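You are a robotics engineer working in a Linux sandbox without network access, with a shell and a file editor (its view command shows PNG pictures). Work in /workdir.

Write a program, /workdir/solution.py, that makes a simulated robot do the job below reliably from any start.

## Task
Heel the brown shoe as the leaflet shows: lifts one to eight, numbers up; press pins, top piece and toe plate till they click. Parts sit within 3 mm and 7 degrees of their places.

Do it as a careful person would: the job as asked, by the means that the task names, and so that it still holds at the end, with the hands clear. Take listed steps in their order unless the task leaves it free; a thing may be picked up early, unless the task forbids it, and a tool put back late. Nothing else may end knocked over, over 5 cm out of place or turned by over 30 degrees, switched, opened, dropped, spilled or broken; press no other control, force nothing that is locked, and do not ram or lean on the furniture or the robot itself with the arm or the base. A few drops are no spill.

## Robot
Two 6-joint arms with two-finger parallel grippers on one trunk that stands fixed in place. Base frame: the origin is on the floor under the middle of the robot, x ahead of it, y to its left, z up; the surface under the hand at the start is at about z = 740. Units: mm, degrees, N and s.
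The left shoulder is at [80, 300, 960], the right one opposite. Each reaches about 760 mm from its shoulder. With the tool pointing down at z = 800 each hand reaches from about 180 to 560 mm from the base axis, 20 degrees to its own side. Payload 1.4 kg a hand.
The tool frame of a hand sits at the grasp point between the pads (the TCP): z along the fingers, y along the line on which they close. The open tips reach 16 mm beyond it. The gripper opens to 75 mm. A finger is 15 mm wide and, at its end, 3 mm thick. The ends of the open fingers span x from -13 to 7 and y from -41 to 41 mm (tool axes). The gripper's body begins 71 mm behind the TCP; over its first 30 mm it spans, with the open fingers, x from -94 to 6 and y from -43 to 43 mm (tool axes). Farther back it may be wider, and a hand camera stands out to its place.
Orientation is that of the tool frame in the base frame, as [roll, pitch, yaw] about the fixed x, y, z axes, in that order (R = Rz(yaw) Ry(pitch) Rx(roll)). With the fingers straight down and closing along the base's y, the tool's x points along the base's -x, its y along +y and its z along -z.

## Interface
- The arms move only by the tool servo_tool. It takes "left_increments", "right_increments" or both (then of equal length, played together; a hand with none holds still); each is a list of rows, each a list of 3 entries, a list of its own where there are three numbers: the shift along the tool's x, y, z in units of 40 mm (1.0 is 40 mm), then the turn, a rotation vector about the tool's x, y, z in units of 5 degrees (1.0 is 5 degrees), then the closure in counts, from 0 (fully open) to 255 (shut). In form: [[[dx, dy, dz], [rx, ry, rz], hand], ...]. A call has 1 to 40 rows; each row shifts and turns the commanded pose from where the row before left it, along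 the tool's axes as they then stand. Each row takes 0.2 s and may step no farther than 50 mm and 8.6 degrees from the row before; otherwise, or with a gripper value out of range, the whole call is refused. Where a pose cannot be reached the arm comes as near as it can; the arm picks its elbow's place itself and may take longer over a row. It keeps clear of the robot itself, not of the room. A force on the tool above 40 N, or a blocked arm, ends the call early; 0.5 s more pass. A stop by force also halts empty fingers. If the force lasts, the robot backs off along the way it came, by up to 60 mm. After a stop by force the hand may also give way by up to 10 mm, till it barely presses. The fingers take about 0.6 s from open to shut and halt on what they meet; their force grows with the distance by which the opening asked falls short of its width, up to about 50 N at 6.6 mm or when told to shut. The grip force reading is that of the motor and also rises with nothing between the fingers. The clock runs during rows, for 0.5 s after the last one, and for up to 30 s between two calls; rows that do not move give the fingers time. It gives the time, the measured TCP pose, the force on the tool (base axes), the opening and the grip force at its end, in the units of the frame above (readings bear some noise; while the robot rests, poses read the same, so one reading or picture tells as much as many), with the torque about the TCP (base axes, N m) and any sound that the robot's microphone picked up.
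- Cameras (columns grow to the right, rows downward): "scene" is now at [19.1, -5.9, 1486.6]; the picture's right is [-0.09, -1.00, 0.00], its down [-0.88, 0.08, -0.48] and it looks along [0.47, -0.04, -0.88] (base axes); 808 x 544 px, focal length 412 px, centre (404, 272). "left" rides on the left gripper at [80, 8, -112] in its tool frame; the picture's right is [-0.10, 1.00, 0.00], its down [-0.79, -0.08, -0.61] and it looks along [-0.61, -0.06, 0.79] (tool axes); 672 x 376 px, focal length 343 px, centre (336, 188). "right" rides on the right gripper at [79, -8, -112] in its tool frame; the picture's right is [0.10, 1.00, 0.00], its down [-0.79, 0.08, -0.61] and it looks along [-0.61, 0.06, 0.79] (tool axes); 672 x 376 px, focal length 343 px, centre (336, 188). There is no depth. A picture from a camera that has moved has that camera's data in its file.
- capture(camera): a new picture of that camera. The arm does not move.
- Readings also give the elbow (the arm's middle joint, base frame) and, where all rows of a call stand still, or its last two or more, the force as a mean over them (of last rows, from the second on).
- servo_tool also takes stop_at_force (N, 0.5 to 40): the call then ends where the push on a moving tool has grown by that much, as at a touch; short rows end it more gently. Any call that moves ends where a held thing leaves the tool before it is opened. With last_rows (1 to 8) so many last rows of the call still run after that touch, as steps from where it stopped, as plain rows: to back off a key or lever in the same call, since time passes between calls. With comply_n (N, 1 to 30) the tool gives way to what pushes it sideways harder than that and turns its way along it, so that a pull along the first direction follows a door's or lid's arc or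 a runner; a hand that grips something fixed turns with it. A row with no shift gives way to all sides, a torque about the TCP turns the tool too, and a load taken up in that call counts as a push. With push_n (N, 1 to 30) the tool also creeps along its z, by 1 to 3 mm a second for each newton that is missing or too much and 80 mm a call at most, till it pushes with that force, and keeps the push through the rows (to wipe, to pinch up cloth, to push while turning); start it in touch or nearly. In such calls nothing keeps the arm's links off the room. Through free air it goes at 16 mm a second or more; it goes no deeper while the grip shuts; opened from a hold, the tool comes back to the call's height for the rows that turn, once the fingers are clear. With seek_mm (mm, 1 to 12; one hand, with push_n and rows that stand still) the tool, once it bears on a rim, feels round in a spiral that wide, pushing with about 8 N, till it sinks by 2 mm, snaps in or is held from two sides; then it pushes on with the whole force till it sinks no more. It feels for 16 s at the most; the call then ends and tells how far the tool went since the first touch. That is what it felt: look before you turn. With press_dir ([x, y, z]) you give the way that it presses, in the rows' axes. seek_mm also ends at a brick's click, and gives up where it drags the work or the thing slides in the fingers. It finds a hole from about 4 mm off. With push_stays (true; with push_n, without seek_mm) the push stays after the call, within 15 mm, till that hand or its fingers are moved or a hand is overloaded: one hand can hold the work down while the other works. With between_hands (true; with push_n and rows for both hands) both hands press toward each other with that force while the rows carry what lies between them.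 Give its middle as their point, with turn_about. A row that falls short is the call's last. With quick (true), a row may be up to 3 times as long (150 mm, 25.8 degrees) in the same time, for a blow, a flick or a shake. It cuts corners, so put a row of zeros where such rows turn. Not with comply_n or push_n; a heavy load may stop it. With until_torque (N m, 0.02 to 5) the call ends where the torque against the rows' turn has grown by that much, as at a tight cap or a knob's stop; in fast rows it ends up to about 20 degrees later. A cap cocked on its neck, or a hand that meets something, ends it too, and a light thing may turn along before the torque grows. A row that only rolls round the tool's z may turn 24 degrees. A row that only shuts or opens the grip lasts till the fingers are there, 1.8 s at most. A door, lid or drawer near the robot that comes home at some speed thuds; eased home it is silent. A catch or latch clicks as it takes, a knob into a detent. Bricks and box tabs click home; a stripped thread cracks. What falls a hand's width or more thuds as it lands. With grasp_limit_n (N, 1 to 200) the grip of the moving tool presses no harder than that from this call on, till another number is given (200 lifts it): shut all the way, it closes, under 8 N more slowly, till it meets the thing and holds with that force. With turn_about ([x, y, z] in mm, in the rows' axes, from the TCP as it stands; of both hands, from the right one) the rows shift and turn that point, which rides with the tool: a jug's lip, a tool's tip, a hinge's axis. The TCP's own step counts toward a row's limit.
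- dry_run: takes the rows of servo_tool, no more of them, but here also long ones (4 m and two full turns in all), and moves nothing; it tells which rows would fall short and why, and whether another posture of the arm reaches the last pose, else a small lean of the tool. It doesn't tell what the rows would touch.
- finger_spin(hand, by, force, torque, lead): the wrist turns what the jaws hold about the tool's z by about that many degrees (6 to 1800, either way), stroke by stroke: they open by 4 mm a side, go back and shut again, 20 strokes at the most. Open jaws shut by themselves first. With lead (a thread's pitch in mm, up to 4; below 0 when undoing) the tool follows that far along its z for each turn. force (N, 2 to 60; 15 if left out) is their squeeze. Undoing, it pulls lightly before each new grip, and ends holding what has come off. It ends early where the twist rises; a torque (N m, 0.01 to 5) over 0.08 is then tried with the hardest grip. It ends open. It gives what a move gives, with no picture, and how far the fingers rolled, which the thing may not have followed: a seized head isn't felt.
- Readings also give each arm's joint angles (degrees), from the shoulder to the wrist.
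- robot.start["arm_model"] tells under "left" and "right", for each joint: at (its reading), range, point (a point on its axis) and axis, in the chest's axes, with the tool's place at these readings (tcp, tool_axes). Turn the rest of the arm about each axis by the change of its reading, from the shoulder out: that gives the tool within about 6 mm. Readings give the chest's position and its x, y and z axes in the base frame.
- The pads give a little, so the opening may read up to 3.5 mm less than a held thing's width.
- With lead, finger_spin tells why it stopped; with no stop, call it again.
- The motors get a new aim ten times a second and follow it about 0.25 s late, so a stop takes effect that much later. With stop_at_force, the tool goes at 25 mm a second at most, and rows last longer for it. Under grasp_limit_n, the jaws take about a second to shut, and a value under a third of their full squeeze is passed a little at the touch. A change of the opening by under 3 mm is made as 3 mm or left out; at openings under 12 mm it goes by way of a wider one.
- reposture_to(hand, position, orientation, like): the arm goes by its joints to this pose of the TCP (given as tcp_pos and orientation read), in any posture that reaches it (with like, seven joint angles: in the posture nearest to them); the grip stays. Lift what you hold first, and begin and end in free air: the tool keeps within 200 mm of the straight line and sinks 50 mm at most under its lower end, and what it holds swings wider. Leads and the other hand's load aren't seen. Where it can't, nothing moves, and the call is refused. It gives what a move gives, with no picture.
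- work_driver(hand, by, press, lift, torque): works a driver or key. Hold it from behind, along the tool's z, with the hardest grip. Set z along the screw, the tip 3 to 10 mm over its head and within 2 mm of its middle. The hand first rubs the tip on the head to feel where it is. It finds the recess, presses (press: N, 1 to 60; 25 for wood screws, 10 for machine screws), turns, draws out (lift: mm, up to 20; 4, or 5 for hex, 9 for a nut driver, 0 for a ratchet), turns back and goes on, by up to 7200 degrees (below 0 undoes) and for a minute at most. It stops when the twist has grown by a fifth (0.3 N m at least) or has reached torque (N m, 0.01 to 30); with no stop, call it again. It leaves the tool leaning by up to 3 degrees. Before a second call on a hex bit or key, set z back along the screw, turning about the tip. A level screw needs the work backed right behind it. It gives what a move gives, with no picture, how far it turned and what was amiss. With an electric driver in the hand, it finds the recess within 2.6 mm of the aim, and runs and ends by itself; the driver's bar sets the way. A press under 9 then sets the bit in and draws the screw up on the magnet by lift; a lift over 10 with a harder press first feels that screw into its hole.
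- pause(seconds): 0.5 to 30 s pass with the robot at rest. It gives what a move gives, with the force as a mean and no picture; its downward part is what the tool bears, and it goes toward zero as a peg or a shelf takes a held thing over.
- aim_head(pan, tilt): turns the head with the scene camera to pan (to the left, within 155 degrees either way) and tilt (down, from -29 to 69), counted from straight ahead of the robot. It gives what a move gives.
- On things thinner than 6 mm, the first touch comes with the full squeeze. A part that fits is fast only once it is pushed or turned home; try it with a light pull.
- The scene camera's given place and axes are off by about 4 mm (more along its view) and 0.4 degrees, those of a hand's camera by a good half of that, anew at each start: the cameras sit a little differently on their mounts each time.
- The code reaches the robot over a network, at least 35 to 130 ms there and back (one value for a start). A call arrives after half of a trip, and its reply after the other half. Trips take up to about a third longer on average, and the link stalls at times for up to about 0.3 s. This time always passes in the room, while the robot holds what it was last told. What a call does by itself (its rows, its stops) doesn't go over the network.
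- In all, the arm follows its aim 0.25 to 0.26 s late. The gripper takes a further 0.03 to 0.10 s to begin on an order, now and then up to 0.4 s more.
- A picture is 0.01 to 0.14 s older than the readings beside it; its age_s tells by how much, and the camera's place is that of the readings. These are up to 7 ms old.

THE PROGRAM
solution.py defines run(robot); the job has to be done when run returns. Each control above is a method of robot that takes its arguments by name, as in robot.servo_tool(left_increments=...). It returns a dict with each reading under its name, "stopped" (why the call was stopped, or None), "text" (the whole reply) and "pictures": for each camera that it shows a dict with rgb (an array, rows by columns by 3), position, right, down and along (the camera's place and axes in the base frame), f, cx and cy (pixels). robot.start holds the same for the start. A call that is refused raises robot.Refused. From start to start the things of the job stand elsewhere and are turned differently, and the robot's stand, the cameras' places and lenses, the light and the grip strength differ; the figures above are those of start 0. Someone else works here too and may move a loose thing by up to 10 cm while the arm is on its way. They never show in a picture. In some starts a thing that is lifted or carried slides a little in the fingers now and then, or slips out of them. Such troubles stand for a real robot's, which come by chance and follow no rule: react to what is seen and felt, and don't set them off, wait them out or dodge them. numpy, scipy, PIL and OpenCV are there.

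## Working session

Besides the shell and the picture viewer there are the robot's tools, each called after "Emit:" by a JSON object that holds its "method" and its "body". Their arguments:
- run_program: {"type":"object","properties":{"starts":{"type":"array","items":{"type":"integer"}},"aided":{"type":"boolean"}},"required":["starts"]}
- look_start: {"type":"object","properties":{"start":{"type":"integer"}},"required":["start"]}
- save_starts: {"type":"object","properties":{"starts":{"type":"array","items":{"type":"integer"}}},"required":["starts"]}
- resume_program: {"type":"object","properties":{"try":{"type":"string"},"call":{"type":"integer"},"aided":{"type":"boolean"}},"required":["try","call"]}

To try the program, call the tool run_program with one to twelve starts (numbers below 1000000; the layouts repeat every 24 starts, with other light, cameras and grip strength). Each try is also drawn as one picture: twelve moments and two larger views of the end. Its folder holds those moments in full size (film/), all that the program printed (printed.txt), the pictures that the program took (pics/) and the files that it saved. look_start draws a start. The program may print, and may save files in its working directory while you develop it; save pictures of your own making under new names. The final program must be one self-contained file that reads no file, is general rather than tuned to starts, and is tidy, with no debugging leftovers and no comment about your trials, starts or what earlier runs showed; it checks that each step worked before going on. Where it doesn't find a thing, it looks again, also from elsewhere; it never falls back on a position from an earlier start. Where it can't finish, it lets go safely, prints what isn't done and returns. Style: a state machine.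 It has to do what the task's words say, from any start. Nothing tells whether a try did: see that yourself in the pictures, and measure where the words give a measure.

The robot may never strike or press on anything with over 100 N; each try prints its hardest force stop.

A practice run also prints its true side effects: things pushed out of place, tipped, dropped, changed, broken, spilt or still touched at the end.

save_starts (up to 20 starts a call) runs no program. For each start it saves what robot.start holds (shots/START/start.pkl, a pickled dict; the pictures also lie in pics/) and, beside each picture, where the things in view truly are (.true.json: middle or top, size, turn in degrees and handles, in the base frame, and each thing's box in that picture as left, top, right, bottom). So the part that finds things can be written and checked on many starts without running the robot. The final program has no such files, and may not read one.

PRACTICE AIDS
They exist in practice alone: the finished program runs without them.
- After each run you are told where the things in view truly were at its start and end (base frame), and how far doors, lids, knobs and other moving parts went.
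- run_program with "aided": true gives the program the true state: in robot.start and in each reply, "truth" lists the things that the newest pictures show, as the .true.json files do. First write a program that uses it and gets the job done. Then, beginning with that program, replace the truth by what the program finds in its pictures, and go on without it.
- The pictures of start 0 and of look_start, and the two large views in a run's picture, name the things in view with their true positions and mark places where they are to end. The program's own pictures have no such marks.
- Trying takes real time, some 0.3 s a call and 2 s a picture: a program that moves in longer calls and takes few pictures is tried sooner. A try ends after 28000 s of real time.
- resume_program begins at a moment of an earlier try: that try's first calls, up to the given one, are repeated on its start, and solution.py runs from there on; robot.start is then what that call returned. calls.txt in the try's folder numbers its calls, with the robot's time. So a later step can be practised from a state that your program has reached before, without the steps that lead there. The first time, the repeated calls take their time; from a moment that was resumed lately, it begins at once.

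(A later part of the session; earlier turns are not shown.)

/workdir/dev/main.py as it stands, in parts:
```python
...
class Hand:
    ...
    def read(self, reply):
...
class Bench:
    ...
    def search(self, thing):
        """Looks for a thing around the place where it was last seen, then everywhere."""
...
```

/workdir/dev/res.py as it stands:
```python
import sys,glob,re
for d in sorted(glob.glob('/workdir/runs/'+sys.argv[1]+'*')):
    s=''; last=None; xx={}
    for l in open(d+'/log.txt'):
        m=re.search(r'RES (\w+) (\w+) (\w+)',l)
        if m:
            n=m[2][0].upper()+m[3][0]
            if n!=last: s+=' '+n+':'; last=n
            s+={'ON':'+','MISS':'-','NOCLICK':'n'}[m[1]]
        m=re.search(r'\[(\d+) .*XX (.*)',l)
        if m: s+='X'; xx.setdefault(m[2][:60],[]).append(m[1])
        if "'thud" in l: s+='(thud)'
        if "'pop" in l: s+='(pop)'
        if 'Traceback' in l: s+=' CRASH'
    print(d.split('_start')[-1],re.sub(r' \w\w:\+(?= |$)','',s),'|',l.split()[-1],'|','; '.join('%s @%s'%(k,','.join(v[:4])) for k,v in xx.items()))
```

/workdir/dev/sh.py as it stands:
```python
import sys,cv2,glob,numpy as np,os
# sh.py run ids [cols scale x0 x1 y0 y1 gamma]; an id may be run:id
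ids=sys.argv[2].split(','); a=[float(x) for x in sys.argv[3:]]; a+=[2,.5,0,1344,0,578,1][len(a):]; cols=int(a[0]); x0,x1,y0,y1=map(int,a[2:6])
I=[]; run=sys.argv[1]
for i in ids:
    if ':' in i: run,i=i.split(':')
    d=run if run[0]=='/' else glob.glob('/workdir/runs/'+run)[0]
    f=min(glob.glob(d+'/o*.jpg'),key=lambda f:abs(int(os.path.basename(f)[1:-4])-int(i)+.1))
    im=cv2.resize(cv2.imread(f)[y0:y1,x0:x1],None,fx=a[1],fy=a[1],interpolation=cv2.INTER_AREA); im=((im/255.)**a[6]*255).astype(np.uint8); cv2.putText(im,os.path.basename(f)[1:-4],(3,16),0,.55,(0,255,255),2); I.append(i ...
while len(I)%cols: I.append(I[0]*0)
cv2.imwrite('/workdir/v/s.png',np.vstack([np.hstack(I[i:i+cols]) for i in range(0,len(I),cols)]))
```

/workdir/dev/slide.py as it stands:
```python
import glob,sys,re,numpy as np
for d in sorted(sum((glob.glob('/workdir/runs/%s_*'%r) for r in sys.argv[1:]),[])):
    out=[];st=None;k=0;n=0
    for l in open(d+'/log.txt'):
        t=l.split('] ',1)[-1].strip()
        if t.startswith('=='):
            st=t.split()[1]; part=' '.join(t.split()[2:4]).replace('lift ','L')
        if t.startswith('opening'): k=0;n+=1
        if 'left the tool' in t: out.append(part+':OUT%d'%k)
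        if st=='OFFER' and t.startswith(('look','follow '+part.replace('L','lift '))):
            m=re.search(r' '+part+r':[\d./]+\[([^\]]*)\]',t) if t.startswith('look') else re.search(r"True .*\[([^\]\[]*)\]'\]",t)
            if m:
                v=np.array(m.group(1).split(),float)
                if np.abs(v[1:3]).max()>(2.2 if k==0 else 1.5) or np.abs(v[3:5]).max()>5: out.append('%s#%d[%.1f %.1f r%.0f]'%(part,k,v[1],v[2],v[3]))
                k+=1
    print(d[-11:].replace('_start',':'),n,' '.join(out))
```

Emit:
{"method": "run_program", "body": {"starts": [24,25,28,36,40,43,47,52,56,60], "aided": true}}

```text
start 24: the program ran to its end; ended at 904 s after 619 calls; force stops 0; side effects: none; picture: runs/028_start24/film.png
truly, at the start (base frame, mm): number one heel lift middle [540.0, 305.0, 760.0], turned -90.0 degrees; number two heel lift middle [425.0, -281.0, 760.0], turned -90.0 degrees; number three heel lift middle [425.0, 197.0, 760.0], turned -90.0 degrees; number four heel lift middle [540.0, -389.0, 760.0], turned -90.0 degrees; number five heel lift middle [540.0, 195.0, 760.0], turned -90.0 degrees; number six heel lift middle [425.0, 298.0, 760.0], turned -90.0 degrees; number seven heel lift middle [425.0, -393.0, 760.0], turned -90.0 degrees; number eight heel lift middle [540.0, -289.0, 760.0], turned -90.0 degrees; heel pin middle [345.0, -110.0, 775.0], turned -90.0 degrees; toe plate middle [344.0, -197.0, 757.0], turned -90.0 degrees; brown lasted shoe middle [500.0, -75.0, 828.0], turned -90.0 degrees; heel building board middle [455.0, -45.0, 752.0], turned -90.0 degrees; blue sock middle [706.0, -469.0, 743.0], its own corners (two of the hem, then the upper outer ends) [[647.0, -611.0, 745.0], [777.0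, -479.0, 744.0], [722.0, -305.0, 745.0], [664.0, -327.0, 748.0]], the middle of its top edge [693.0, -489.0, 743.0], 100% lying open; right-foot cork footbed middle [555.0, 292.0, 514.0], turned 90.0 degrees; red flannel middle [719.0, 506.0, 758.0], its own corners [[663.0, 558.0, 741.0], [694.0, 451.0, 741.0], [825.0, 431.0, 741.0], [774.0, 617.0, 741.0]], 35% lying open; yellow duster middle [783.0, 309.0, 756.0], its own corners [[884.0, 357.0, 741.0], [858.0, 244.0, 741.0], [793.0, 209.0, 771.0], [671.0, 314.0, 741.0]], 36% lying open
truly, at the end (base frame, mm): number one heel lift middle [501.0, 28.0, 874.0], turned -92.0 degrees; number two heel lift middle [501.0, 27.0, 879.0], turned -92.0 degrees; number three heel lift middle [501.0, 26.0, 883.0], turned -92.0 degrees; number four heel lift middle [501.0, 24.0, 887.0], turned -91.0 degrees; number five heel lift middle [501.0, 23.0, 892.0], turned -91.0 degrees; number six heel lift middle [501.0, 22.0, 896.0], turned -91.0 degrees; number seven heel lift middle [501.0, 21.0, 901.0], turned -91.0 degrees; number eight heel lift middle [501.0, 20.0, 905.0], turned -91.0 degrees; rubber top piece middle [500.0, 18.0, 913.0], turned -92.0 degrees; toe plate middle [503.0, -201.0, 908.0], turned -90.0 degrees; brown lasted shoe middle [500.0, -75.0, 828.0], turned -90.0 degrees; heel building board middle [455.0, -45.0, 752.0], turned -90.0 degrees

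start 25: the program ran to its end; ended at 711 s after 419 calls; force stops 0; side effects: none; picture: runs/028_start25/film.png
truly, at the start (base frame, mm): number one heel lift middle [490.0, 405.0, 760.0], turned -90.0 degrees; number two heel lift middle [375.0, -181.0, 760.0], turned -90.0 degrees; number three heel lift middle [375.0, 297.0, 760.0], turned -90.0 degrees; number four heel lift middle [490.0, -289.0, 760.0], turned -90.0 degrees; number five heel lift middle [490.0, 295.0, 760.0], turned -90.0 degrees; number six heel lift middle [375.0, 398.0, 760.0], turned -90.0 degrees; number seven heel lift middle [375.0, -293.0, 760.0], turned -90.0 degrees; number eight heel lift middle [490.0, -189.0, 760.0], turned -90.0 degrees; rubber top piece middle [295.0, 130.0, 762.0], turned -90.0 degrees; toe plate middle [294.0, -97.0, 757.0], turned -90.0 degrees; brown lasted shoe middle [450.0, 25.0, 828.0], turned -90.0 degrees; heel building board middle [405.0, 55.0, 752.0], turned -90.0 degrees; blue sock middle [656.0, -369.0, 743.0], its own corners (two of the hem, then the upper outer ends) [[597.0, -511.0, 745.0], [727.0, -379.0, 744.0], [672.0, -205.0, 745.0], [614.0, -227.0, 748.0]], the middle of its top edge [643.0, -389.0, 743.0], 100% lying open; yellow duster middle [733.0, 409.0, 756.0], its own corners [[834.0, 457.0, 741.0], [808.0, 344.0, 741.0], [743.0, 309.0, 771.0], [621.0, 414.0, 741.0]], 36% lying open; right-foot sandal sole middle [505.0, 260.0, 524.0], turned 90.0 degrees; blue sock middle [761.0, -369.0, 743.0], its own corners (two of the hem, then the upper outer ends) [[702.0, -512.0, 744.0], [832.0, -379.0, 744.0], [777.0, -205.0, 745.0], [719.0, -227.0, 748.0]], the middle of its top edge [748.0, -389.0, 743.0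], 100% lying open
truly, at the end (base frame, mm): number one heel lift middle [451.0, 128.0, 874.0], turned -91.0 degrees; number two heel lift middle [451.0, 127.0, 879.0], turned -91.0 degrees; number three heel lift middle [450.0, 125.0, 883.0], turned -90.0 degrees; number four heel lift middle [451.0, 124.0, 887.0], turned -90.0 degrees; number five heel lift middle [451.0, 123.0, 892.0], turned -90.0 degrees; number six heel lift middle [451.0, 122.0, 896.0], turned -90.0 degrees; number seven heel lift middle [451.0, 121.0, 901.0], turned -90.0 degrees; number eight heel lift middle [451.0, 120.0, 905.0], turned -90.0 degrees; rubber top piece middle [450.0, 118.0, 913.0], turned -91.0 degrees; toe plate middle [453.0, -101.0, 908.0], turned -90.0 degrees; brown lasted shoe middle [450.0, 25.0, 828.0], turned -90.0 degrees; heel building board middle [405.0, 55.0, 752.0], turned -90.0 degrees; blue sock middle [656.0, -369.0, 743.0], its own corners (two of the hem, then the upper outer ends) [[597.0, -511.0, 745.0], [727.0, -379.0, 744.0], [672.0, -205.0, 745.0], [614.0, -227.0, 748.0]], the middle of its top edge [643.0, -389.0, 743.0], 100% lying open

start 28: the program ran to its end; ended at 952 s after 632 calls; force stops 0; side effects: none; picture: runs/028_start28/film.png
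truly, at the start (base frame, mm): number one heel lift middle [590.0, 305.0, 760.0], turned -90.0 degrees; number two heel lift middle [475.0, -281.0, 760.0], turned -90.0 degrees; number three heel lift middle [475.0, 197.0, 760.0], turned -90.0 degrees; number four heel lift middle [590.0, -389.0, 760.0], turned -90.0 degrees; number five heel lift middle [590.0, 195.0, 760.0], turned -90.0 degrees; number six heel lift middle [475.0, 298.0, 760.0], turned -90.0 degrees; number seven heel lift middle [475.0, -393.0, 760.0], turned -90.0 degrees; number eight heel lift middle [590.0, -289.0, 760.0], turned -90.0 degrees; heel pin middle [395.0, -65.0, 775.0], turned -90.0 degrees; heel pin middle [395.0, -110.0, 775.0], turned -90.0 degrees; rubber top piece middle [395.0, 30.0, 762.0], turned -90.0 degrees; toe plate middle [394.0, -197.0, 757.0], turned -90.0 degrees; brown lasted shoe middle [550.0, -75.0, 828.0], turned -90.0 degrees; heel building board middle [505.0, -45.0, 752.0], turned -90.0 degrees; blue sock middle [756.0, -469.0, 743.0], its own corners (two of the hem, then the upper outer ends) [[697.0, -611.0, 745.0], [827.0, -479.0, 744.0], [772.0, -305.0, 745.0], [714.0, -327.0, 748.0]], the middle of its top edge [743.0, -489.0, 743.0], 100% lying open; right-foot cork footbed middle [605.0, 292.0, 514.0], turned 90.0 degrees
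truly, at the end (base frame, mm): number one heel lift middle [551.0, 28.0, 874.0], turned -92.0 degrees; number two heel lift middle [551.0, 27.0, 879.0], turned -92.0 degrees; number three heel lift middle [551.0, 26.0, 883.0], turned -91.0 degrees; number four heel lift middle [551.0, 25.0, 887.0], turned -91.0 degrees; number five heel lift middle [551.0, 23.0, 892.0], turned -91.0 degrees; number six heel lift middle [551.0, 22.0, 896.0], turned -90.0 degrees; number seven heel lift middle [551.0, 21.0, 901.0], turned -90.0 degrees; number eight heel lift middle [551.0, 20.0, 905.0], turned -90.0 degrees; rubber top piece middle [550.0, 18.0, 913.0], turned -91.0 degrees; toe plate middle [396.0, -201.0, 758.0], turned -90.0 degrees; brown lasted shoe middle [551.0, -75.0, 828.0], turned -90.0 degrees; yellow right-foot shoe last middle [140.0, -748.0, 1074.0], turned 99.0 degrees; heel building board middle [505.0, -45.0, 752.0], turned -90.0 degrees
Stopped: the toe plate does not go on. Not done: toe plate.

start 36: the program ran to its end; ended at 655 s after 399 calls; force stops 0; side effects: none; picture: runs/028_start36/film.png
truly, at the start (base frame, mm): number one heel lift middle [540.0, 355.0, 760.0], turned -90.0 degrees; number two heel lift middle [425.0, -231.0, 760.0], turned -90.0 degrees; number three heel lift middle [425.0, 247.0, 760.0], turned -90.0 degrees; number four heel lift middle [540.0, -339.0, 760.0], turned -90.0 degrees; number five heel lift middle [540.0, 245.0, 760.0], turned -90.0 degrees; number six heel lift middle [425.0, 348.0, 760.0], turned -90.0 degrees; number seven heel lift middle [425.0, -343.0, 760.0], turned -90.0 degrees; number eight heel lift middle [540.0, -239.0, 760.0], turned -90.0 degrees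; rubber top piece middle [345.0, 80.0, 762.0], turned -90.0 degrees; toe plate middle [344.0, -147.0, 757.0], turned -90.0 degrees; brown lasted shoe middle [500.0, -25.0, 828.0], turned -90.0 degrees; heel building board middle [455.0, 5.0, 752.0], turned -90.0 degrees; blue sock middle [706.0, -419.0, 743.0], its own corners (two of the hem, then the upper outer ends) [[647.0, -561.0, 745.0], [777.0, -429.0, 744.0], [722.0, -255.0, 745.0], [664.0, -277.0, 748.0]], the middle of its top edge [693.0, -439.0, 743.0], 100% lying open; right-foot cork footbed middle [555.0, 342.0, 514.0], turned 90.0 degrees; right-foot sandal sole middle [555.0, 210.0, 524.0], turned 90.0 degrees; yellow duster middle [783.0, 359.0, 756.0], its own corners [[884.0, 407.0, 741.0], [858.0, 294.0, 741.0], [793.0, 259.0, 771.0], [671.0, 364.0, 741.0]], 36% lying open
truly, at the end (base frame, mm): number one heel lift middle [500.0, 78.0, 874.0], turned -90.0 degrees; number two heel lift middle [500.0, 77.0, 879.0], turned -90.0 degrees; number three heel lift middle [500.0, 75.0, 883.0], turned -90.0 degrees; number four heel lift middle [500.0, 74.0, 887.0], turned -90.0 degrees; number five heel lift middle [500.0, 73.0, 892.0], turned -90.0 degrees; number six heel lift middle [501.0, 72.0, 896.0], turned -90.0 degrees; number seven heel lift middle [501.0, 71.0, 901.0], turned -90.0 degrees; number eight heel lift middle [501.0, 69.0, 905.0], turned -90.0 degrees; rubber top piece middle [500.0, 68.0, 913.0], turned -91.0 degrees; toe plate middle [503.0, -151.0, 908.0], turned -90.0 degrees; brown lasted shoe middle [500.0, -25.0, 828.0], turned -90.0 degrees; heel building board middle [455.0, 5.0, 752.0], turned -90.0 degrees; yellow right-foot shoe last middle [90.0, -698.0, 1074.0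], turned 99.0 degrees

start 40: the program ran to its end; ended at 1323 s after 873 calls; force stops 0; side effects: none; picture: runs/028_start40/film.png
truly, at the start (base frame, mm): number one heel lift middle [590.0, 405.0, 760.0], turned -90.0 degrees; number two heel lift middle [475.0, -181.0, 760.0], turned -90.0 degrees; number three heel lift middle [475.0, 297.0, 760.0], turned -90.0 degrees; number four heel lift middle [590.0, -289.0, 760.0], turned -90.0 degrees; number five heel lift middle [590.0, 295.0, 760.0], turned -90.0 degrees; number six heel lift middle [475.0, 398.0, 760.0], turned -90.0 degrees; number seven heel lift middle [475.0, -293.0, 760.0], turned -90.0 degrees; number eight heel lift middle [590.0, -189.0, 760.0], turned -90.0 degrees; rubber top piece middle [395.0, 130.0, 762.0], turned -90.0 degrees; toe plate middle [394.0, -97.0, 757.0], turned -90.0 degrees; green box left lid wing middle [532.0, 308.0, 621.0], turned to 0.0 degrees (shut 90.0, open 0.0); heel building board middle [505.0, 55.0, 752.0], turned -90.0 degrees; brown lasted shoe middle [550.0, 25.0, 828.0], turned -90.0 degrees; blue sock middle [756.0, -369.0, 743.0], its own corners (two of the hem, then the upper outer ends) [[697.0, -511.0, 745.0], [827.0, -379.0, 744.0], [772.0, -205.0, 745.0], [714.0, -227.0, 748.0]], the middle of its top edge [743.0, -389.0, 743.0], 100% lying open; box lid middle [310.0, -648.0, 668.0], turned -90.0 degrees; left-foot cork footbed middle [605.0, -282.0, 514.0], turned 90.0 degrees
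truly, at the end (base frame, mm): number one heel lift middle [550.0, 127.0, 874.0], turned -88.0 degrees; number two heel lift middle [550.0, 126.0, 879.0], turned -88.0 degrees; number three heel lift middle [551.0, 125.0, 883.0], turned -88.0 degrees; number four heel lift middle [551.0, 124.0, 887.0], turned -88.0 degrees; number five heel lift middle [551.0, 122.0, 892.0], turned -87.0 degrees; number six heel lift middle [551.0, 121.0, 896.0], turned -87.0 degrees; number seven heel lift middle [551.0, 120.0, 901.0], turned -87.0 degrees; number eight heel lift middle [552.0, 118.0, 905.0], turned -89.0 degrees; rubber top piece middle [551.0, 118.0, 913.0], turned -85.0 degrees; toe plate middle [395.0, -97.0, 757.0], turned -88.0 degrees; brown lasted shoe middle [551.0, 25.0, 828.0], turned -90.0 degrees; green box left lid wing middle [532.0, 308.0, 621.0], turned to 0.0 degrees (shut 90.0, open 0.0); heel building board middle [505.0, 55.0, 752.0], turned -90.0 degrees
truly, parts that move: green box left lid wing turns from 90 (shut) to 0 (open) degrees: 0 at the start, 0 to 0 on the way, 0 at the end
Stopped: the toe plate does not go on. Not done: toe plate.

start 43: the program ran to its end; ended at 634 s after 384 calls; force stops 0; side effects: none; picture: runs/028_start43/film.png
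truly, at the start (base frame, mm): number one heel lift middle [590.0, 255.0, 760.0], turned -90.0 degrees; number two heel lift middle [475.0, -331.0, 760.0], turned -90.0 degrees; number three heel lift middle [475.0, 147.0, 760.0], turned -90.0 degrees; number four heel lift middle [590.0, -439.0, 760.0], turned -90.0 degrees; number five heel lift middle [590.0, 145.0, 760.0], turned -90.0 degrees; number six heel lift middle [475.0, 248.0, 760.0], turned -90.0 degrees; number seven heel lift middle [475.0, -443.0, 760.0], turned -90.0 degrees; number eight heel lift middle [590.0, -339.0, 760.0], turned -90.0 degrees; heel pin middle [395.0, -115.0, 775.0], turned -90.0 degrees; heel pin middle [395.0, -160.0, 775.0], turned -90.0 degrees; rubber top piece middle [395.0, -20.0, 762.0], turned -90.0 degrees; toe plate middle [394.0, -247.0, 757.0], turned -90.0 degrees; brown lasted shoe middle [550.0, -125.0, 828.0], turned -90.0 degrees; heel building board middle [505.0, -95.0, 752.0], turned -90.0 degrees; green box left lid wing middle [532.0, 158.0, 621.0], turned to 0.0 degrees (shut 90.0, open 0.0); red flannel middle [769.0, 456.0, 758.0], its own corners [[713.0, 508.0, 741.0], [744.0, 401.0, 741.0], [875.0, 381.0, 741.0], [824.0, 567.0, 741.0]], 35% lying open
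truly, at the end (base frame, mm): number one heel lift middle [551.0, -22.0, 874.0], turned -91.0 degrees; number two heel lift middle [551.0, -23.0, 879.0], turned -91.0 degrees; number three heel lift middle [551.0, -24.0, 883.0], turned -91.0 degrees; number four heel lift middle [551.0, -25.0, 887.0], turned -90.0 degrees; number five heel lift middle [551.0, -27.0, 892.0], turned -90.0 degrees; number six heel lift middle [551.0, -28.0, 896.0], turned -90.0 degrees; number seven heel lift middle [551.0, -29.0, 901.0], turned -90.0 degrees; number eight heel lift middle [551.0, -30.0, 905.0], turned -90.0 degrees; heel pin middle [550.0, -45.0, 887.0], turned -84.0 degrees; heel pin middle [551.0, -23.0, 887.0], turned -83.0 degrees; rubber top piece middle [550.0, -32.0, 913.0], turned -91.0 degrees; toe plate middle [553.0, -251.0, 908.0], turned -90.0 degrees; brown lasted shoe middle [550.0, -125.0, 828.0], turned -90.0 degrees; heel building board middle [505.0, -95.0, 752.0], turned -90.0 degrees; green box left lid wing middle [532.0, 158.0, 621.0], turned to 0.0 degrees (shut 90.0, open 0.0)
truly, parts that move: green box left lid wing turns from 90 (shut) to 0 (open) degrees: 0 at the start, 0 to 0 on the way, 0 at the end

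start 47: the program ran to its end; ended at 840 s after 574 calls; force stops 0; side effects: none; picture: runs/028_start47/film.png
truly, at the start (base frame, mm): number one heel lift middle [540.0, 255.0, 760.0], turned -90.0 degrees; number two heel lift middle [425.0, -331.0, 760.0], turned -90.0 degrees; number three heel lift middle [425.0, 147.0, 760.0], turned -90.0 degrees; number four heel lift middle [540.0, -439.0, 760.0], turned -90.0 degrees; number five heel lift middle [540.0, 145.0, 760.0], turned -90.0 degrees; number six heel lift middle [425.0, 248.0, 760.0], turned -90.0 degrees; number seven heel lift middle [425.0, -443.0, 760.0], turned -90.0 degrees; number eight heel lift middle [540.0, -339.0, 760.0], turned -90.0 degrees; heel pin middle [345.0, -115.0, 775.0], turned -90.0 degrees; heel pin middle [345.0, -160.0, 775.0], turned -90.0 degrees; toe plate middle [344.0, -247.0, 757.0], turned -90.0 degrees; brown lasted shoe middle [500.0, -125.0, 828.0], turned -90.0 degrees; heel building board middle [455.0, -95.0, 752.0], turned -90.0 degrees; red flannel middle [719.0, 456.0, 758.0], its own corners [[663.0, 508.0, 741.0], [694.0, 401.0, 741.0], [825.0, 381.0, 741.0], [774.0, 567.0, 741.0]], 35% lying open; heel leaflet middle [750.0, -130.0, 873.0], turned -95.0 degrees; blue sock middle [706.0, -519.0, 743.0], its own corners (two of the hem, then the upper outer ends) [[647.0, -661.0, 745.0], [777.0, -529.0, 744.0], [722.0, -355.0, 745.0], [664.0, -377.0, 748.0]], the middle of its top edge [693.0, -539.0, 743.0], 100% lying open
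truly, at the end (base frame, mm): number one heel lift middle [501.0, -22.0, 874.0], turned -91.0 degrees; number two heel lift middle [501.0, -23.0, 879.0], turned -91.0 degrees; number three heel lift middle [501.0, -24.0, 883.0], turned -91.0 degrees; number four heel lift middle [501.0, -26.0, 887.0], turned -92.0 degrees; number five heel lift middle [501.0, -27.0, 892.0], turned -94.0 degrees; number six heel lift middle [501.0, -28.0, 896.0], turned -94.0 degrees; number seven heel lift middle [501.0, -29.0, 901.0], turned -94.0 degrees; number eight heel lift middle [501.0, -30.0, 905.0], turned -95.0 degrees; rubber top piece middle [500.0, -32.0, 913.0], turned -95.0 degrees; toe plate middle [503.0, -251.0, 908.0], turned -90.0 degrees; brown lasted shoe middle [500.0, -125.0, 828.0], turned -90.0 degrees; heel building board middle [455.0, -95.0, 752.0], turned -90.0 degrees

start 52: the program ran to its end; ended at 694 s after 424 calls; force stops 0; side effects: none; picture: runs/028_start52/film.png
truly, at the start (base frame, mm): number one heel lift middle [590.0, 305.0, 760.0], turned -90.0 degrees; number two heel lift middle [475.0, -281.0, 760.0], turned -90.0 degrees; number three heel lift middle [475.0, 197.0, 760.0], turned -90.0 degrees; number four heel lift middle [590.0, -389.0, 760.0], turned -90.0 degrees; number five heel lift middle [590.0, 195.0, 760.0], turned -90.0 degrees; number six heel lift middle [475.0, 298.0, 760.0], turned -90.0 degrees; number seven heel lift middle [475.0, -393.0, 760.0], turned -90.0 degrees; number eight heel lift middle [590.0, -289.0, 760.0], turned -90.0 degrees; heel pin middle [395.0, -65.0, 775.0], turned -90.0 degrees; heel pin middle [395.0, -110.0, 775.0], turned -90.0 degrees; rubber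 top piece middle [395.0, 30.0, 762.0], turned -90.0 degrees; toe plate middle [394.0, -197.0, 757.0], turned -90.0 degrees; brown lasted shoe middle [550.0, -75.0, 828.0], turned -90.0 degrees; heel building board middle [505.0, -45.0, 752.0], turned -90.0 degrees; blue sock middle [756.0, -469.0, 743.0], its own corners (two of the hem, then the upper outer ends) [[697.0, -611.0, 745.0], [827.0, -479.0, 744.0], [772.0, -305.0, 745.0], [714.0, -327.0, 748.0]], the middle of its top edge [743.0, -489.0, 743.0], 100% lying open; red flannel middle [769.0, 506.0, 758.0], its own corners [[713.0, 558.0, 741.0], [744.0, 451.0, 741.0], [875.0, 431.0, 741.0], [824.0, 617.0, 741.0]], 35% lying open
truly, at the end (base frame, mm): number one heel lift middle [551.0, 28.0, 874.0], turned -92.0 degrees; number two heel lift middle [551.0, 27.0, 879.0], turned -91.0 degrees; number three heel lift middle [551.0, 25.0, 883.0], turned -90.0 degrees; number four heel lift middle [551.0, 24.0, 887.0], turned -90.0 degrees; number five heel lift middle [551.0, 23.0, 892.0], turned -91.0 degrees; number six heel lift middle [551.0, 21.0, 896.0], turned -91.0 degrees; number seven heel lift middle [551.0, 21.0, 901.0], turned -91.0 degrees; number eight heel lift middle [551.0, 20.0, 905.0], turned -91.0 degrees; rubber top piece middle [550.0, 18.0, 913.0], turned -91.0 degrees; toe plate middle [553.0, -201.0, 908.0], turned -90.0 degrees; brown lasted shoe middle [550.0, -75.0, 828.0], turned -90.0 degrees; heel building board middle [505.0, -45.0, 752.0], turned -90.0 degrees

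start 56: the program ran to its end; ended at 992 s after 635 calls; force stops 0; side effects: none; picture: runs/028_start56/film.png
truly, at the start (base frame, mm): number one heel lift middle [490.0, 405.0, 760.0], turned -90.0 degrees; number two heel lift middle [375.0, -181.0, 760.0], turned -90.0 degrees; number three heel lift middle [375.0, 297.0, 760.0], turned -90.0 degrees; number four heel lift middle [490.0, -289.0, 760.0], turned -90.0 degrees; number five heel lift middle [490.0, 295.0, 760.0], turned -90.0 degrees; number six heel lift middle [375.0, 398.0, 760.0], turned -90.0 degrees; number seven heel lift middle [375.0, -293.0, 760.0], turned -90.0 degrees; number eight heel lift middle [490.0, -189.0, 760.0], turned -90.0 degrees; rubber top piece middle [295.0, 130.0, 762.0], turned -90.0 degrees; toe plate middle [294.0, -97.0, 757.0], turned -90.0 degrees; brown lasted shoe middle [450.0, 25.0, 828.0], turned -90.0 degrees; heel building board middle [405.0, 55.0, 752.0], turned -90.0 degrees; blue sock middle [656.0, -369.0, 743.0], its own corners (two of the hem, then the upper outer ends) [[597.0, -511.0, 745.0], [727.0, -379.0, 744.0], [672.0, -205.0, 745.0], [614.0, -227.0, 748.0]], the middle of its top edge [643.0, -389.0, 743.0], 100% lying open; yellow duster middle [733.0, 409.0, 756.0], its own corners [[834.0, 457.0, 741.0], [808.0, 344.0, 741.0], [743.0, 309.0, 771.0], [621.0, 414.0, 741.0]], 36% lying open; blue sock middle [761.0, -369.0, 743.0], its own corners (two of the hem, then the upper outer ends) [[702.0, -512.0, 744.0], [832.0, -379.0, 744.0], [777.0, -205.0, 745.0], [719.0, -227.0, 748.0]], the middle of its top edge [748.0, -389.0, 743.0], 100% lying open; heel leaflet middle [720.0, 34.0, 873.0], turned -92.0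 degrees
truly, at the end (base frame, mm): number one heel lift middle [450.0, 128.0, 874.0], turned -90.0 degrees; number two heel lift middle [450.0, 126.0, 879.0], turned -90.0 degrees; number three heel lift middle [450.0, 126.0, 883.0], turned -90.0 degrees; number four heel lift middle [450.0, 124.0, 887.0], turned -91.0 degrees; number five heel lift middle [450.0, 123.0, 892.0], turned -91.0 degrees; number six heel lift middle [450.0, 121.0, 896.0], turned -91.0 degrees; number seven heel lift middle [450.0, 121.0, 901.0], turned -92.0 degrees; number eight heel lift middle [450.0, 120.0, 905.0], turned -93.0 degrees; rubber top piece middle [450.0, 118.0, 913.0], turned -92.0 degrees; toe plate middle [453.0, -101.0, 908.0], turned -90.0 degrees; brown lasted shoe middle [450.0, 25.0, 828.0], turned -90.0 degrees; heel building board middle [405.0, 55.0, 752.0], turned -90.0 degrees

start 60: the program ran to its end; ended at 595 s after 371 calls; force stops 0; side effects: none; picture: runs/028_start60/film.png
truly, at the start (base frame, mm): number one heel lift middle [540.0, 355.0, 760.0], turned -90.0 degrees; number two heel lift middle [425.0, -231.0, 760.0], turned -90.0 degrees; number three heel lift middle [425.0, 247.0, 760.0], turned -90.0 degrees; number four heel lift middle [540.0, -339.0, 760.0], turned -90.0 degrees; number five heel lift middle [540.0, 245.0, 760.0], turned -90.0 degrees; number six heel lift middle [425.0, 348.0, 760.0], turned -90.0 degrees; number seven heel lift middle [425.0, -343.0, 760.0], turned -90.0 degrees; number eight heel lift middle [540.0, -239.0, 760.0], turned -90.0 degrees; rubber top piece middle [345.0, 80.0, 762.0], turned -90.0 degrees; toe plate middle [344.0, -147.0, 757.0], turned -90.0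 degrees; brown lasted shoe middle [500.0, -25.0, 828.0], turned -90.0 degrees; heel building board middle [455.0, 5.0, 752.0], turned -90.0 degrees; blue sock middle [706.0, -419.0, 743.0], its own corners (two of the hem, then the upper outer ends) [[647.0, -561.0, 745.0], [777.0, -429.0, 744.0], [722.0, -255.0, 745.0], [664.0, -277.0, 748.0]], the middle of its top edge [693.0, -439.0, 743.0], 100% lying open; yellow duster middle [783.0, 359.0, 756.0], its own corners [[884.0, 407.0, 741.0], [858.0, 294.0, 741.0], [793.0, 259.0, 771.0], [671.0, 364.0, 741.0]], 36% lying open; red flannel middle [719.0, 556.0, 758.0], its own corners [[663.0, 608.0, 741.0], [694.0, 501.0, 741.0], [825.0, 481.0, 741.0], [774.0, 667.0, 741.0]], 35% lying open
truly, at the end (base frame, mm): number one heel lift middle [500.0, 78.0, 874.0], turned -90.0 degrees; number two heel lift middle [500.0, 77.0, 879.0], turned -90.0 degrees; number three heel lift middle [500.0, 75.0, 883.0], turned -90.0 degrees; number four heel lift middle [500.0, 75.0, 887.0], turned -90.0 degrees; number five heel lift middle [500.0, 73.0, 892.0], turned -90.0 degrees; number six heel lift middle [500.0, 72.0, 896.0], turned -90.0 degrees; number seven heel lift middle [500.0, 71.0, 901.0], turned -90.0 degrees; number eight heel lift middle [501.0, 70.0, 905.0], turned -91.0 degrees; rubber top piece middle [500.0, 68.0, 913.0], turned -91.0 degrees; toe plate middle [503.0, -151.0, 908.0], turned -90.0 degrees; brown lasted shoe middle [500.0, -25.0, 828.0], turned -90.0 degrees; heel building board middle [455.0, 5.0, 752.0], turned -90.0 degrees
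```

```bash
cd /workdir; cp -r src bak/src_028; python dev/res.py 028 | cut -c1-260; echo; python dev/res.py 025 | cut -c1-200; python dev/slips.py 028 | cut -c1-220; python dev/slide.py 028 | cut -c1-200
```

```text
24  L8:-+ Tp:+n-+n+nX--+n+nX----X-++ | 1792 | push top piece the top piece does not click @391,453; offer top piece the top piece does not go on @531
25  Tp:++ | 1294 | 
28  L4:-+ Tp:+----X----X----X----X----X----X | 1715 | offer toe plate the toe plate does not go on @384,436,480,532
36  Tp:+--+ | 1259 | 
40  P1:+n+n+n+nX+n+n+ Tp:---+----X----X----X----X----X----X | 2522 | push pin 1 the pin 1 does not click @108; offer toe plate the toe plate does not go on @623,667,718,764
43  Tp:+n++ | 1249 | 
47  L1:-+X Tp:+n+n+n+nX+n+n+n+nX++ | 1812 | offer lift 2 the arm was stopped @118; push top piece the top piece does not click @383,473
52  P2:+X L1:--+ Tp:+---+ | 1356 | offer lift 1 the arm was stopped @97
56  L3:----X-+ Tp:+n+n+n+nX+----X--+ | 1923 | offer lift 3 the lift 3 does not go on @207; push top piece the top piece does not click @495; offer toe plate the toe plate does not go on @575
60  Tp:++ | 1139 | 

37  Tp:+XX+ | 1407 | reach toe plate the toe plate is out of reach @339,344
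39  L4:-+ Tp:+n+n+n++ | 1911 | 
40  L1:-+ Tp:++ | 1591 | 
41  L3:-+ Tp:++ | 1619 | 
44  P1:+n+ Tp:++X--+ | 1991 | check toe plate the toe plate lies beside its place @437
45  Tp:++ | 1467 | 
47  L1:--+ Tp:+--+ | 1307 | 
52  L3:-+ Tp:+--X+ | 1437 | offer toe plate the arm was stopped @358
56  L2:-+ L6:+XXXX | 1355 | offer lift 7 the arm was stopped @298; reach lift 7 the lift 7 is not where it was expected @308; reach lift 7 the hand does not come to rest in its place @360,394
60  L1:----X-+ L3:+X Tp:+--+ | 1698 | offer lift 1 the lift 1 does not go on @129; offer lift 4 the arm was stopped @220
62  Tp:++ | 1165 | 
66  Tp:+--+ | 1498 | 
028_start47 118 stopped in row 9 (ri of 30 from [419.7, -332.5, 769.6] at [442.9, -335.1, 961.6] [-170.5, 49.7, -170.6] open 39.6 None ['[118 174] XX offer lift 2 the arm was stopped']
    -> [([451.0, -339.0, 758.0], -95.0, 13)]
028_start52 97 stopped in row 8 (le of 27 from [583.2, 305.8, 767.6] at [603.6, 178.8, 903.2] [-176.6, 35.2, -178.0] open 39.5 None ['[97 151] XX offer lift 1 the arm was stopped']
    -> [([618.0, 210.0, 761.0], -82.0, 20)]
028:24 13 L3#0[2.9 -0.7 r1] top piece#0[-2.3 -1.5 r-1]
028:25 15 top piece#0[-1.2 -2.4 r-2]
028:28 12 L6#0[0.4 -4.1 r-0] toe plate#0[0.2 2.7 r1]
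028:36 15 
028:40 18 L3#0[3.7 -0.3 r1] L7#0[3.5 -2.0 r2] top piece#0[-2.7 -1.7 r-1] toe plate#0[-1.3 2.4 r-0]
028:43 13 L4#0[1.1 -3.6 r1] top piece#0[-2.4 -1.2 r-0]
028:47 15 L2:OUT0 L4#0[-1.3 -6.3 r3] L6#0[-0.9 -4.4 r4] top piece#0[-2.9 -1.3 r-1]
028:52 13 L1:OUT0 L4#0[-0.5 -3.0 r2] top piece#0[-2.6 -0.8 r0]
028:56 16 L2#0[0.5 -5.7 r0] L3#8[3.9 0.8 r-3] L4#0[-0.5 -6.3 r1] L6#0[-0.2 -5.3 r2] top piece#0[-2.3 -2.7 r-2]
028:60 14 top piece#0[-2.3 -1.8 r-1]
```

```bash
cd /workdir; for s in 28 40; do grep -a "RES.*toe\|plan toe\|grip 2" runs/028_start$s/log.txt | sed 's/  */ /g; s/ tops.*//' | head -14;  grep -a "inhand" runs/028_start$s/log.txt | tail -1; done
```

```text
[324 504] plan toe plate right tilt 22 yaw 1 z 762.1 to shoe [ 18. 24. 128. 6. 96. 18.] [11. 42. 60. 55. 93. 13.]
[332 521] grip 27.7 [-5.68 -0.57 0.6 ]
[347 546] RES MISS toe plate r 27 try 0 swung [ 0.2 -1.3 2.5 0.1] seen [ 1. -1.7 3.2 0.2]
[364 573] RES MISS toe plate r 27 try 1 swung [ 1. -2.1 2.8 0.4] seen [ 2.1 -3. 3.3 0.4]
[372 582] RES MISS toe plate r 27 try 2 swung [ 0.4 -0.2 3. 0.3] seen [ 1.5 -1.5 3.6 0.3]
[384 600] RES MISS toe plate r 28 try 3 swung [ 0.8 -1. 3.2 0.1] seen [ 1.6 -1.9 3.7 0.2]
[407 634] RES MISS toe plate r 28 try 4 swung [-0.7 -2.3 3.2 0.1] seen [ 0.5 -2.9 3.7 0.1]
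[419 652] RES MISS toe plate r 28 try 5 swung [ 0.3 -2.8 3.6 0. ] seen [ 1.3 -3.4 4.1 0.1]
[427 661] RES MISS toe plate r 27 try 6 swung [-0.3 0.5 3.4 -0. ] seen [ 0.5 -0.5 3.9 0.2]
[436 672] RES MISS toe plate r 28 try 7 swung [ 1.5 -0. 3.5 -0.1] seen [ 2.4 -1.1 4. -0.1]
[448 689] RES MISS toe plate r 28 try 8 swung [-1.5 -1. 3.8 -0. ] seen [ 0. -1.3 4.2 0.2]
[457 702] RES MISS toe plate r 28 try 9 swung [ 0.7 -1.8 3.3 0.2] seen [ 2.4 -3. 3.9 0.2]
[469 718] RES MISS toe plate r 28 try 10 swung [-0.5 -1.6 3.4 0.2] seen [ 0.4 -2.3 3.9 0.2]
[480 734] RES MISS toe plate r 28 try 11 swung [-0.1 -1.4 3.5 0. ] seen [ 0.9 -2. 4. 0. ]
[616 927] inhand [-0.08  1.5   1.29  0.72 20.79  0.82]
[563 880] plan toe plate right tilt 25 yaw 1 z 761.5 to shoe [ 36. 27. 122. 5. 103. 31.] [24. 43. 57. 51. 99. 22.]
[572 900] grip 27.9 [-5.44 -0.45 0.88]
[585 922] RES MISS toe plate r 26 try 0 swung [ 0.5 -0.5 -1.8 0. ] seen [ 1.1 -0.8 -1.2 0.2]
[602 948] RES MISS toe plate r 26 try 1 swung [ 0.6 -1.4 -0.8 0. ] seen [ 1.9 -2.3 -0.2 -0.2]
[612 960] RES MISS toe plate r 25 try 2 swung [ 0.5 -1.6 -0.8 0.1] seen [ 1.6 -2.3 -0.3 -0.1]
[623 977] RES MISS toe plate r 25 try 3 swung [ 1.7 -1.8 -0.5 0.2] seen [ 2.5 -2.3 -0. 0.3]
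[633 989] RES MISS toe plate r 25 try 4 swung [-0.1 -2.7 -0.4 -0.2] seen [ 1. -3.3 0.1 -0.3]
[643 1004] RES MISS toe plate r 26 try 5 swung [ 0.5 -2.6 -0.1 -0. ] seen [ 1.3 -3.1 0.3 0.2]
[657 1024] RES MISS toe plate r 25 try 6 swung [-1. 0.1 -1. -0.1] seen [ 0.8 -0.7 -0.3 -0.2]
[667 1036] RES MISS toe plate r 25 try 7 swung [ 1.2 -0.3 -0.2 -0.3] seen [ 2.3 -1. 0.3 -0.5]
[683 1061] RES MISS toe plate r 26 try 8 swung [-0.9 -1.1 0. 0.1] seen [ 1.1 -1.4 0.5 0.1]
[697 1081] RES MISS toe plate r 26 try 9 swung [ 1.5 -3.2 0.2 -0.2] seen [ 2.7 -3.5 0.7 -0.6]
[705 1091] RES MISS toe plate r 25 try 10 swung [-0.9 -2.1 -0.1 -0. ] seen [ 0.2 -3. 0.4 -0. ]
[718 1108] RES MISS toe plate r 25 try 11 swung [ 0. -2.3 -0. -0.1] seen [ 1.5 -2.7 0.6 0.2]
[851 1284] inhand [-0.04  0.29  1.27  0.27  8.35  0.09]
```

```bash
cd /workdir; cat > dev/k1.py <<'E'
import glob,re,sys
for r in sys.argv[2:]:
  for d in sorted(glob.glob(f'/workdir/runs/{r}_*')):
    try: L=open(d+'/log.txt').read().split('\n')
    except: continue
    on=False; o=[]; first=True
    for l in L:
        if ' plan ' in l: on=sys.argv[1] in l; first=True; on and o.append('|t'+re.search(r'tilt (\S+)',l)[1]+('B' if 'to block' in l else ''))
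        if not on: continue
        v=lambda k=-1:[float(x) for x in re.findall(r'\[([^\]]*)\]',l)[k].split()]
        if '] grip' in l and len(v())==3: o.append('g%s/%.1f'%(l.split()[3],v()[2]))
        if 'inhand' in l and first: o.append('(z%.1f ry%.0f)'%(v()[2],v()[4])); first=False
        if 'RES' in l: o.append({'ON':'+','MISS':'-','NOCLICK':'n'}[l.split()[3]])
    print(r,d[-2:],' '.join(o).replace('- ','-').replace('+ n ','+n')[:170])
E
python dev/k1.py "toe plate" 022 023 024 025 028
```

```text
Traceback (most recent call last):
  File "/workdir/dev/k1.py", line 13, in <module>
    if 'RES' in l: o.append({'ON':'+','MISS':'-','NOCLICK':'n'}[l.split()[3]])
                            ~~~~~~~~~~~~~~~~~~~~~~~~~~~~~~~~~~~^^^^^^^^^^^^^^
KeyError: 'PRESS'
```

```bash
cd /workdir; ls runs/028_start28 | grep '^o3[23]' | tr '\n' ' '; python dev/sh.py 028_start28 $(ls runs/028_start28 | grep '^o3[234]' | sed 's/o//; s/.jpg//' | sed -n 3,8p | tr '\n' ',' | sed 's/,$//') 3 1 400 950 100 560
```

```text
o323.jpg o324.jpg o328.jpg o331.jpg o334.jpg o338.jpg 
```

View /workdir/v/s.png

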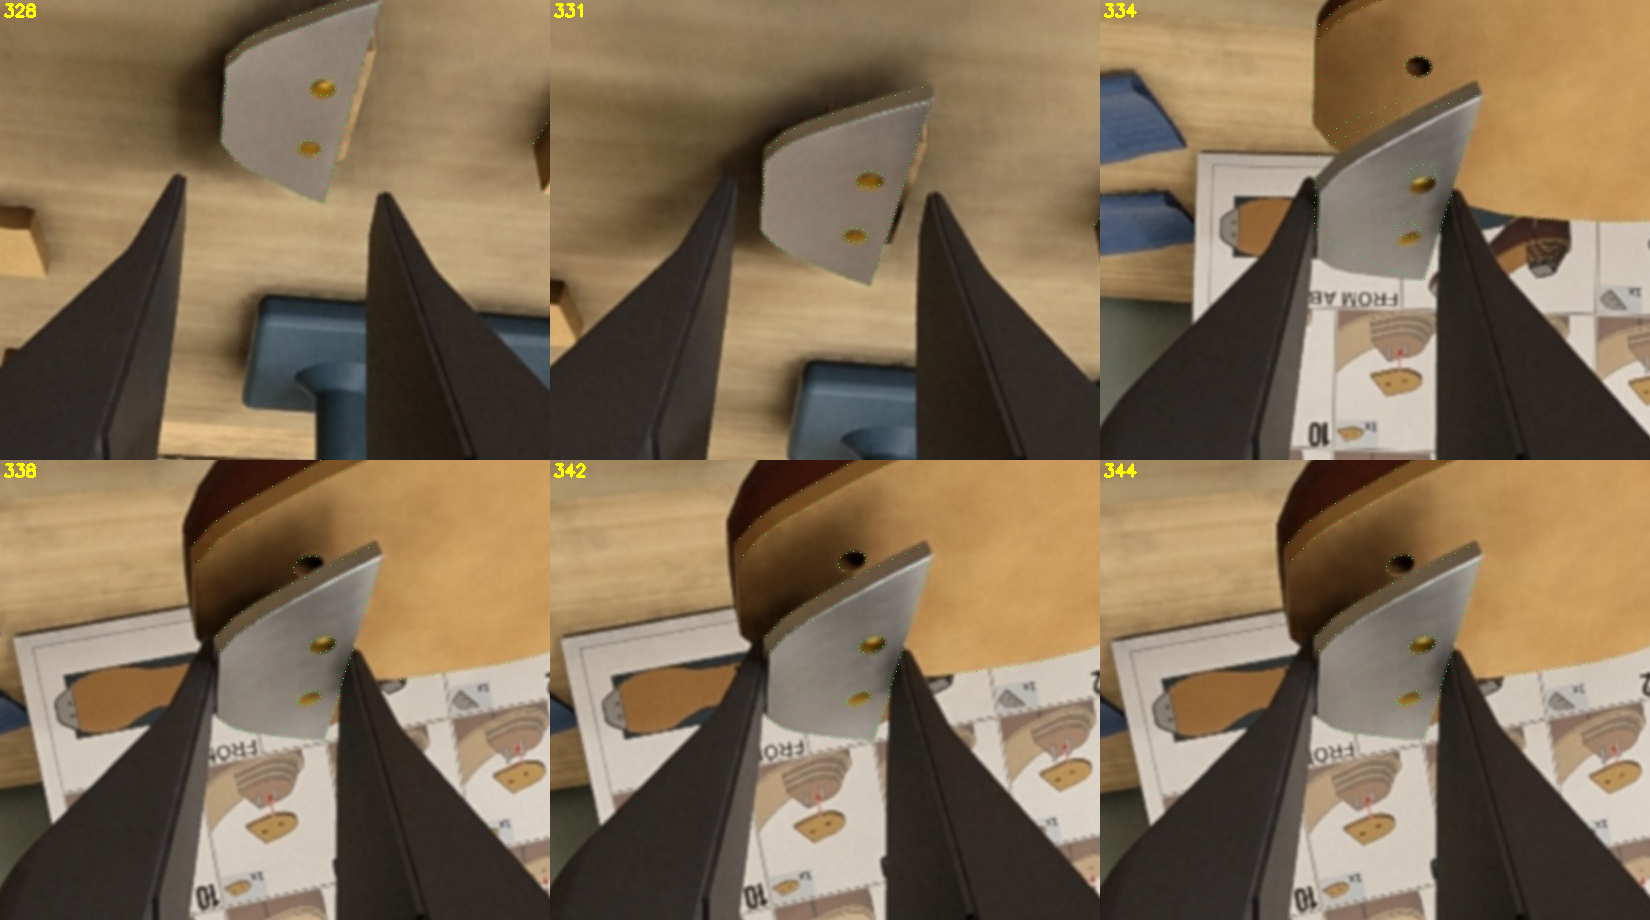

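```bash
cd /workdir; sed -i "s/if 'RES' in l/if '] RES' in l/" dev/k1.py; python dev/k1.py "toe plate" 021 022 023 024 025 028
```

```text
021 24 |t22 (z-2.2 ry4) +
021 25 
021 26 |t25 (z-2.9 ry8) +
021 27 |t25 (z-3.3 ry8) +
021 28 
021 30 |t21 (z-2.3 ry2) +
021 32 
021 34 
021 35 |t25 (z-3.1 ry4) +
021 36 
021 43 |t22 (z-2.4 ry2) +
021 46 |t22 (z-2.5 ry4) +
024 24 |t22 (z-1.7 ry4) +
024 25 |t13 |t10 |t13 |t7 (z-6.3 ry14) +
024 27 |t24 (z-2.5 ry4) +
024 28 |t22 |t25 -(z-1.6 ry8) ---|t28 |t31
024 29 |t24 (z-2.3 ry5) +
024 31 |t24 (z-2.3 ry4) +
024 32 |t12 -(z-0.7 ry9) -------|t16 |t19
024 33 |t21 (z-2.3 ry5) +
024 34 |t22 (z-1.6 ry4) +
024 36 
024 38 |t22 -(z0.1 ry14) -------|t19 |t25
024 42 |t13 -(z-0.7 ry6) -------|t16 |t43B
025 37 |t22 g29.9/-0.8 g27.9/0.5 (z-0.8 ry0) +
025 39 |t30 g27.7/0.7 (z-0.7 ry1) +
025 40 |t24 g30.0/-0.3 g27.7/1.0 (z-1.6 ry-0) +
025 41 |t21 g27.8/0.3 (z-0.4 ry-1) +
025 44 |t28 g30.0/0.0 g30.0/0.1 g27.7/1.1 (z-1.6 ry-0) + |t32 g27.7/-0.8 -(z0.2 ry-0) -+
025 45 |t22 g29.8/-0.1 g27.8/0.8 (z-1.5 ry-1) +
025 47 |t22 g30.0/-0.1 g27.8/0.7 -(z-1.1 ry-0) -+
025 52 |t22 g30.2/0.3 g30.2/0.2 g28.0/1.1 -(z-2.5 ry0) -|t29 g28.0/-2.9 (z1.7 ry-0) +
025 56 
025 60 |t22 g30.0/-0.5 g27.8/0.6 -(z-0.6 ry-1) -+
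025 62 |t22 g27.9/-0.2 (z0.9 ry4) +
025 66 |t13 g27.9/-0.5 -(z0.9 ry-2) -+
028 24 |t22 g30.0/-0.5 g27.7/1.1 (z-1.8 ry0) +
028 25 |t13 g30.1/-1.0 g27.8/0.7 (z-0.2 ry-0) +
028 28 |t22 g27.7/0.6 -(z2.0 ry16) -----------------------
028 36 |t22 g27.8/0.4 -(z-0.1 ry-2) -+
028 40 |t25 g27.9/0.9 -(z1.3 ry5) -----------------------
028 43 |t22 g27.8/0.2 (z-0.3 ry-1) +
028 47 |t22 g30.2/-1.3 g30.1/0.6 g27.8/0.9 (z-0.7 ry1) +
028 52 |t22 g30.2/-0.6 g30.2/0.8 g28.0/1.3 -(z-0.7 ry1) --+
028 56 |t13 g30.2/-2.2 g27.9/0.5 -(z0.2 ry1) -----+
028 60 |t22 g30.0/-0.8 g27.8/0.8 (z-0.4 ry-2) +
```

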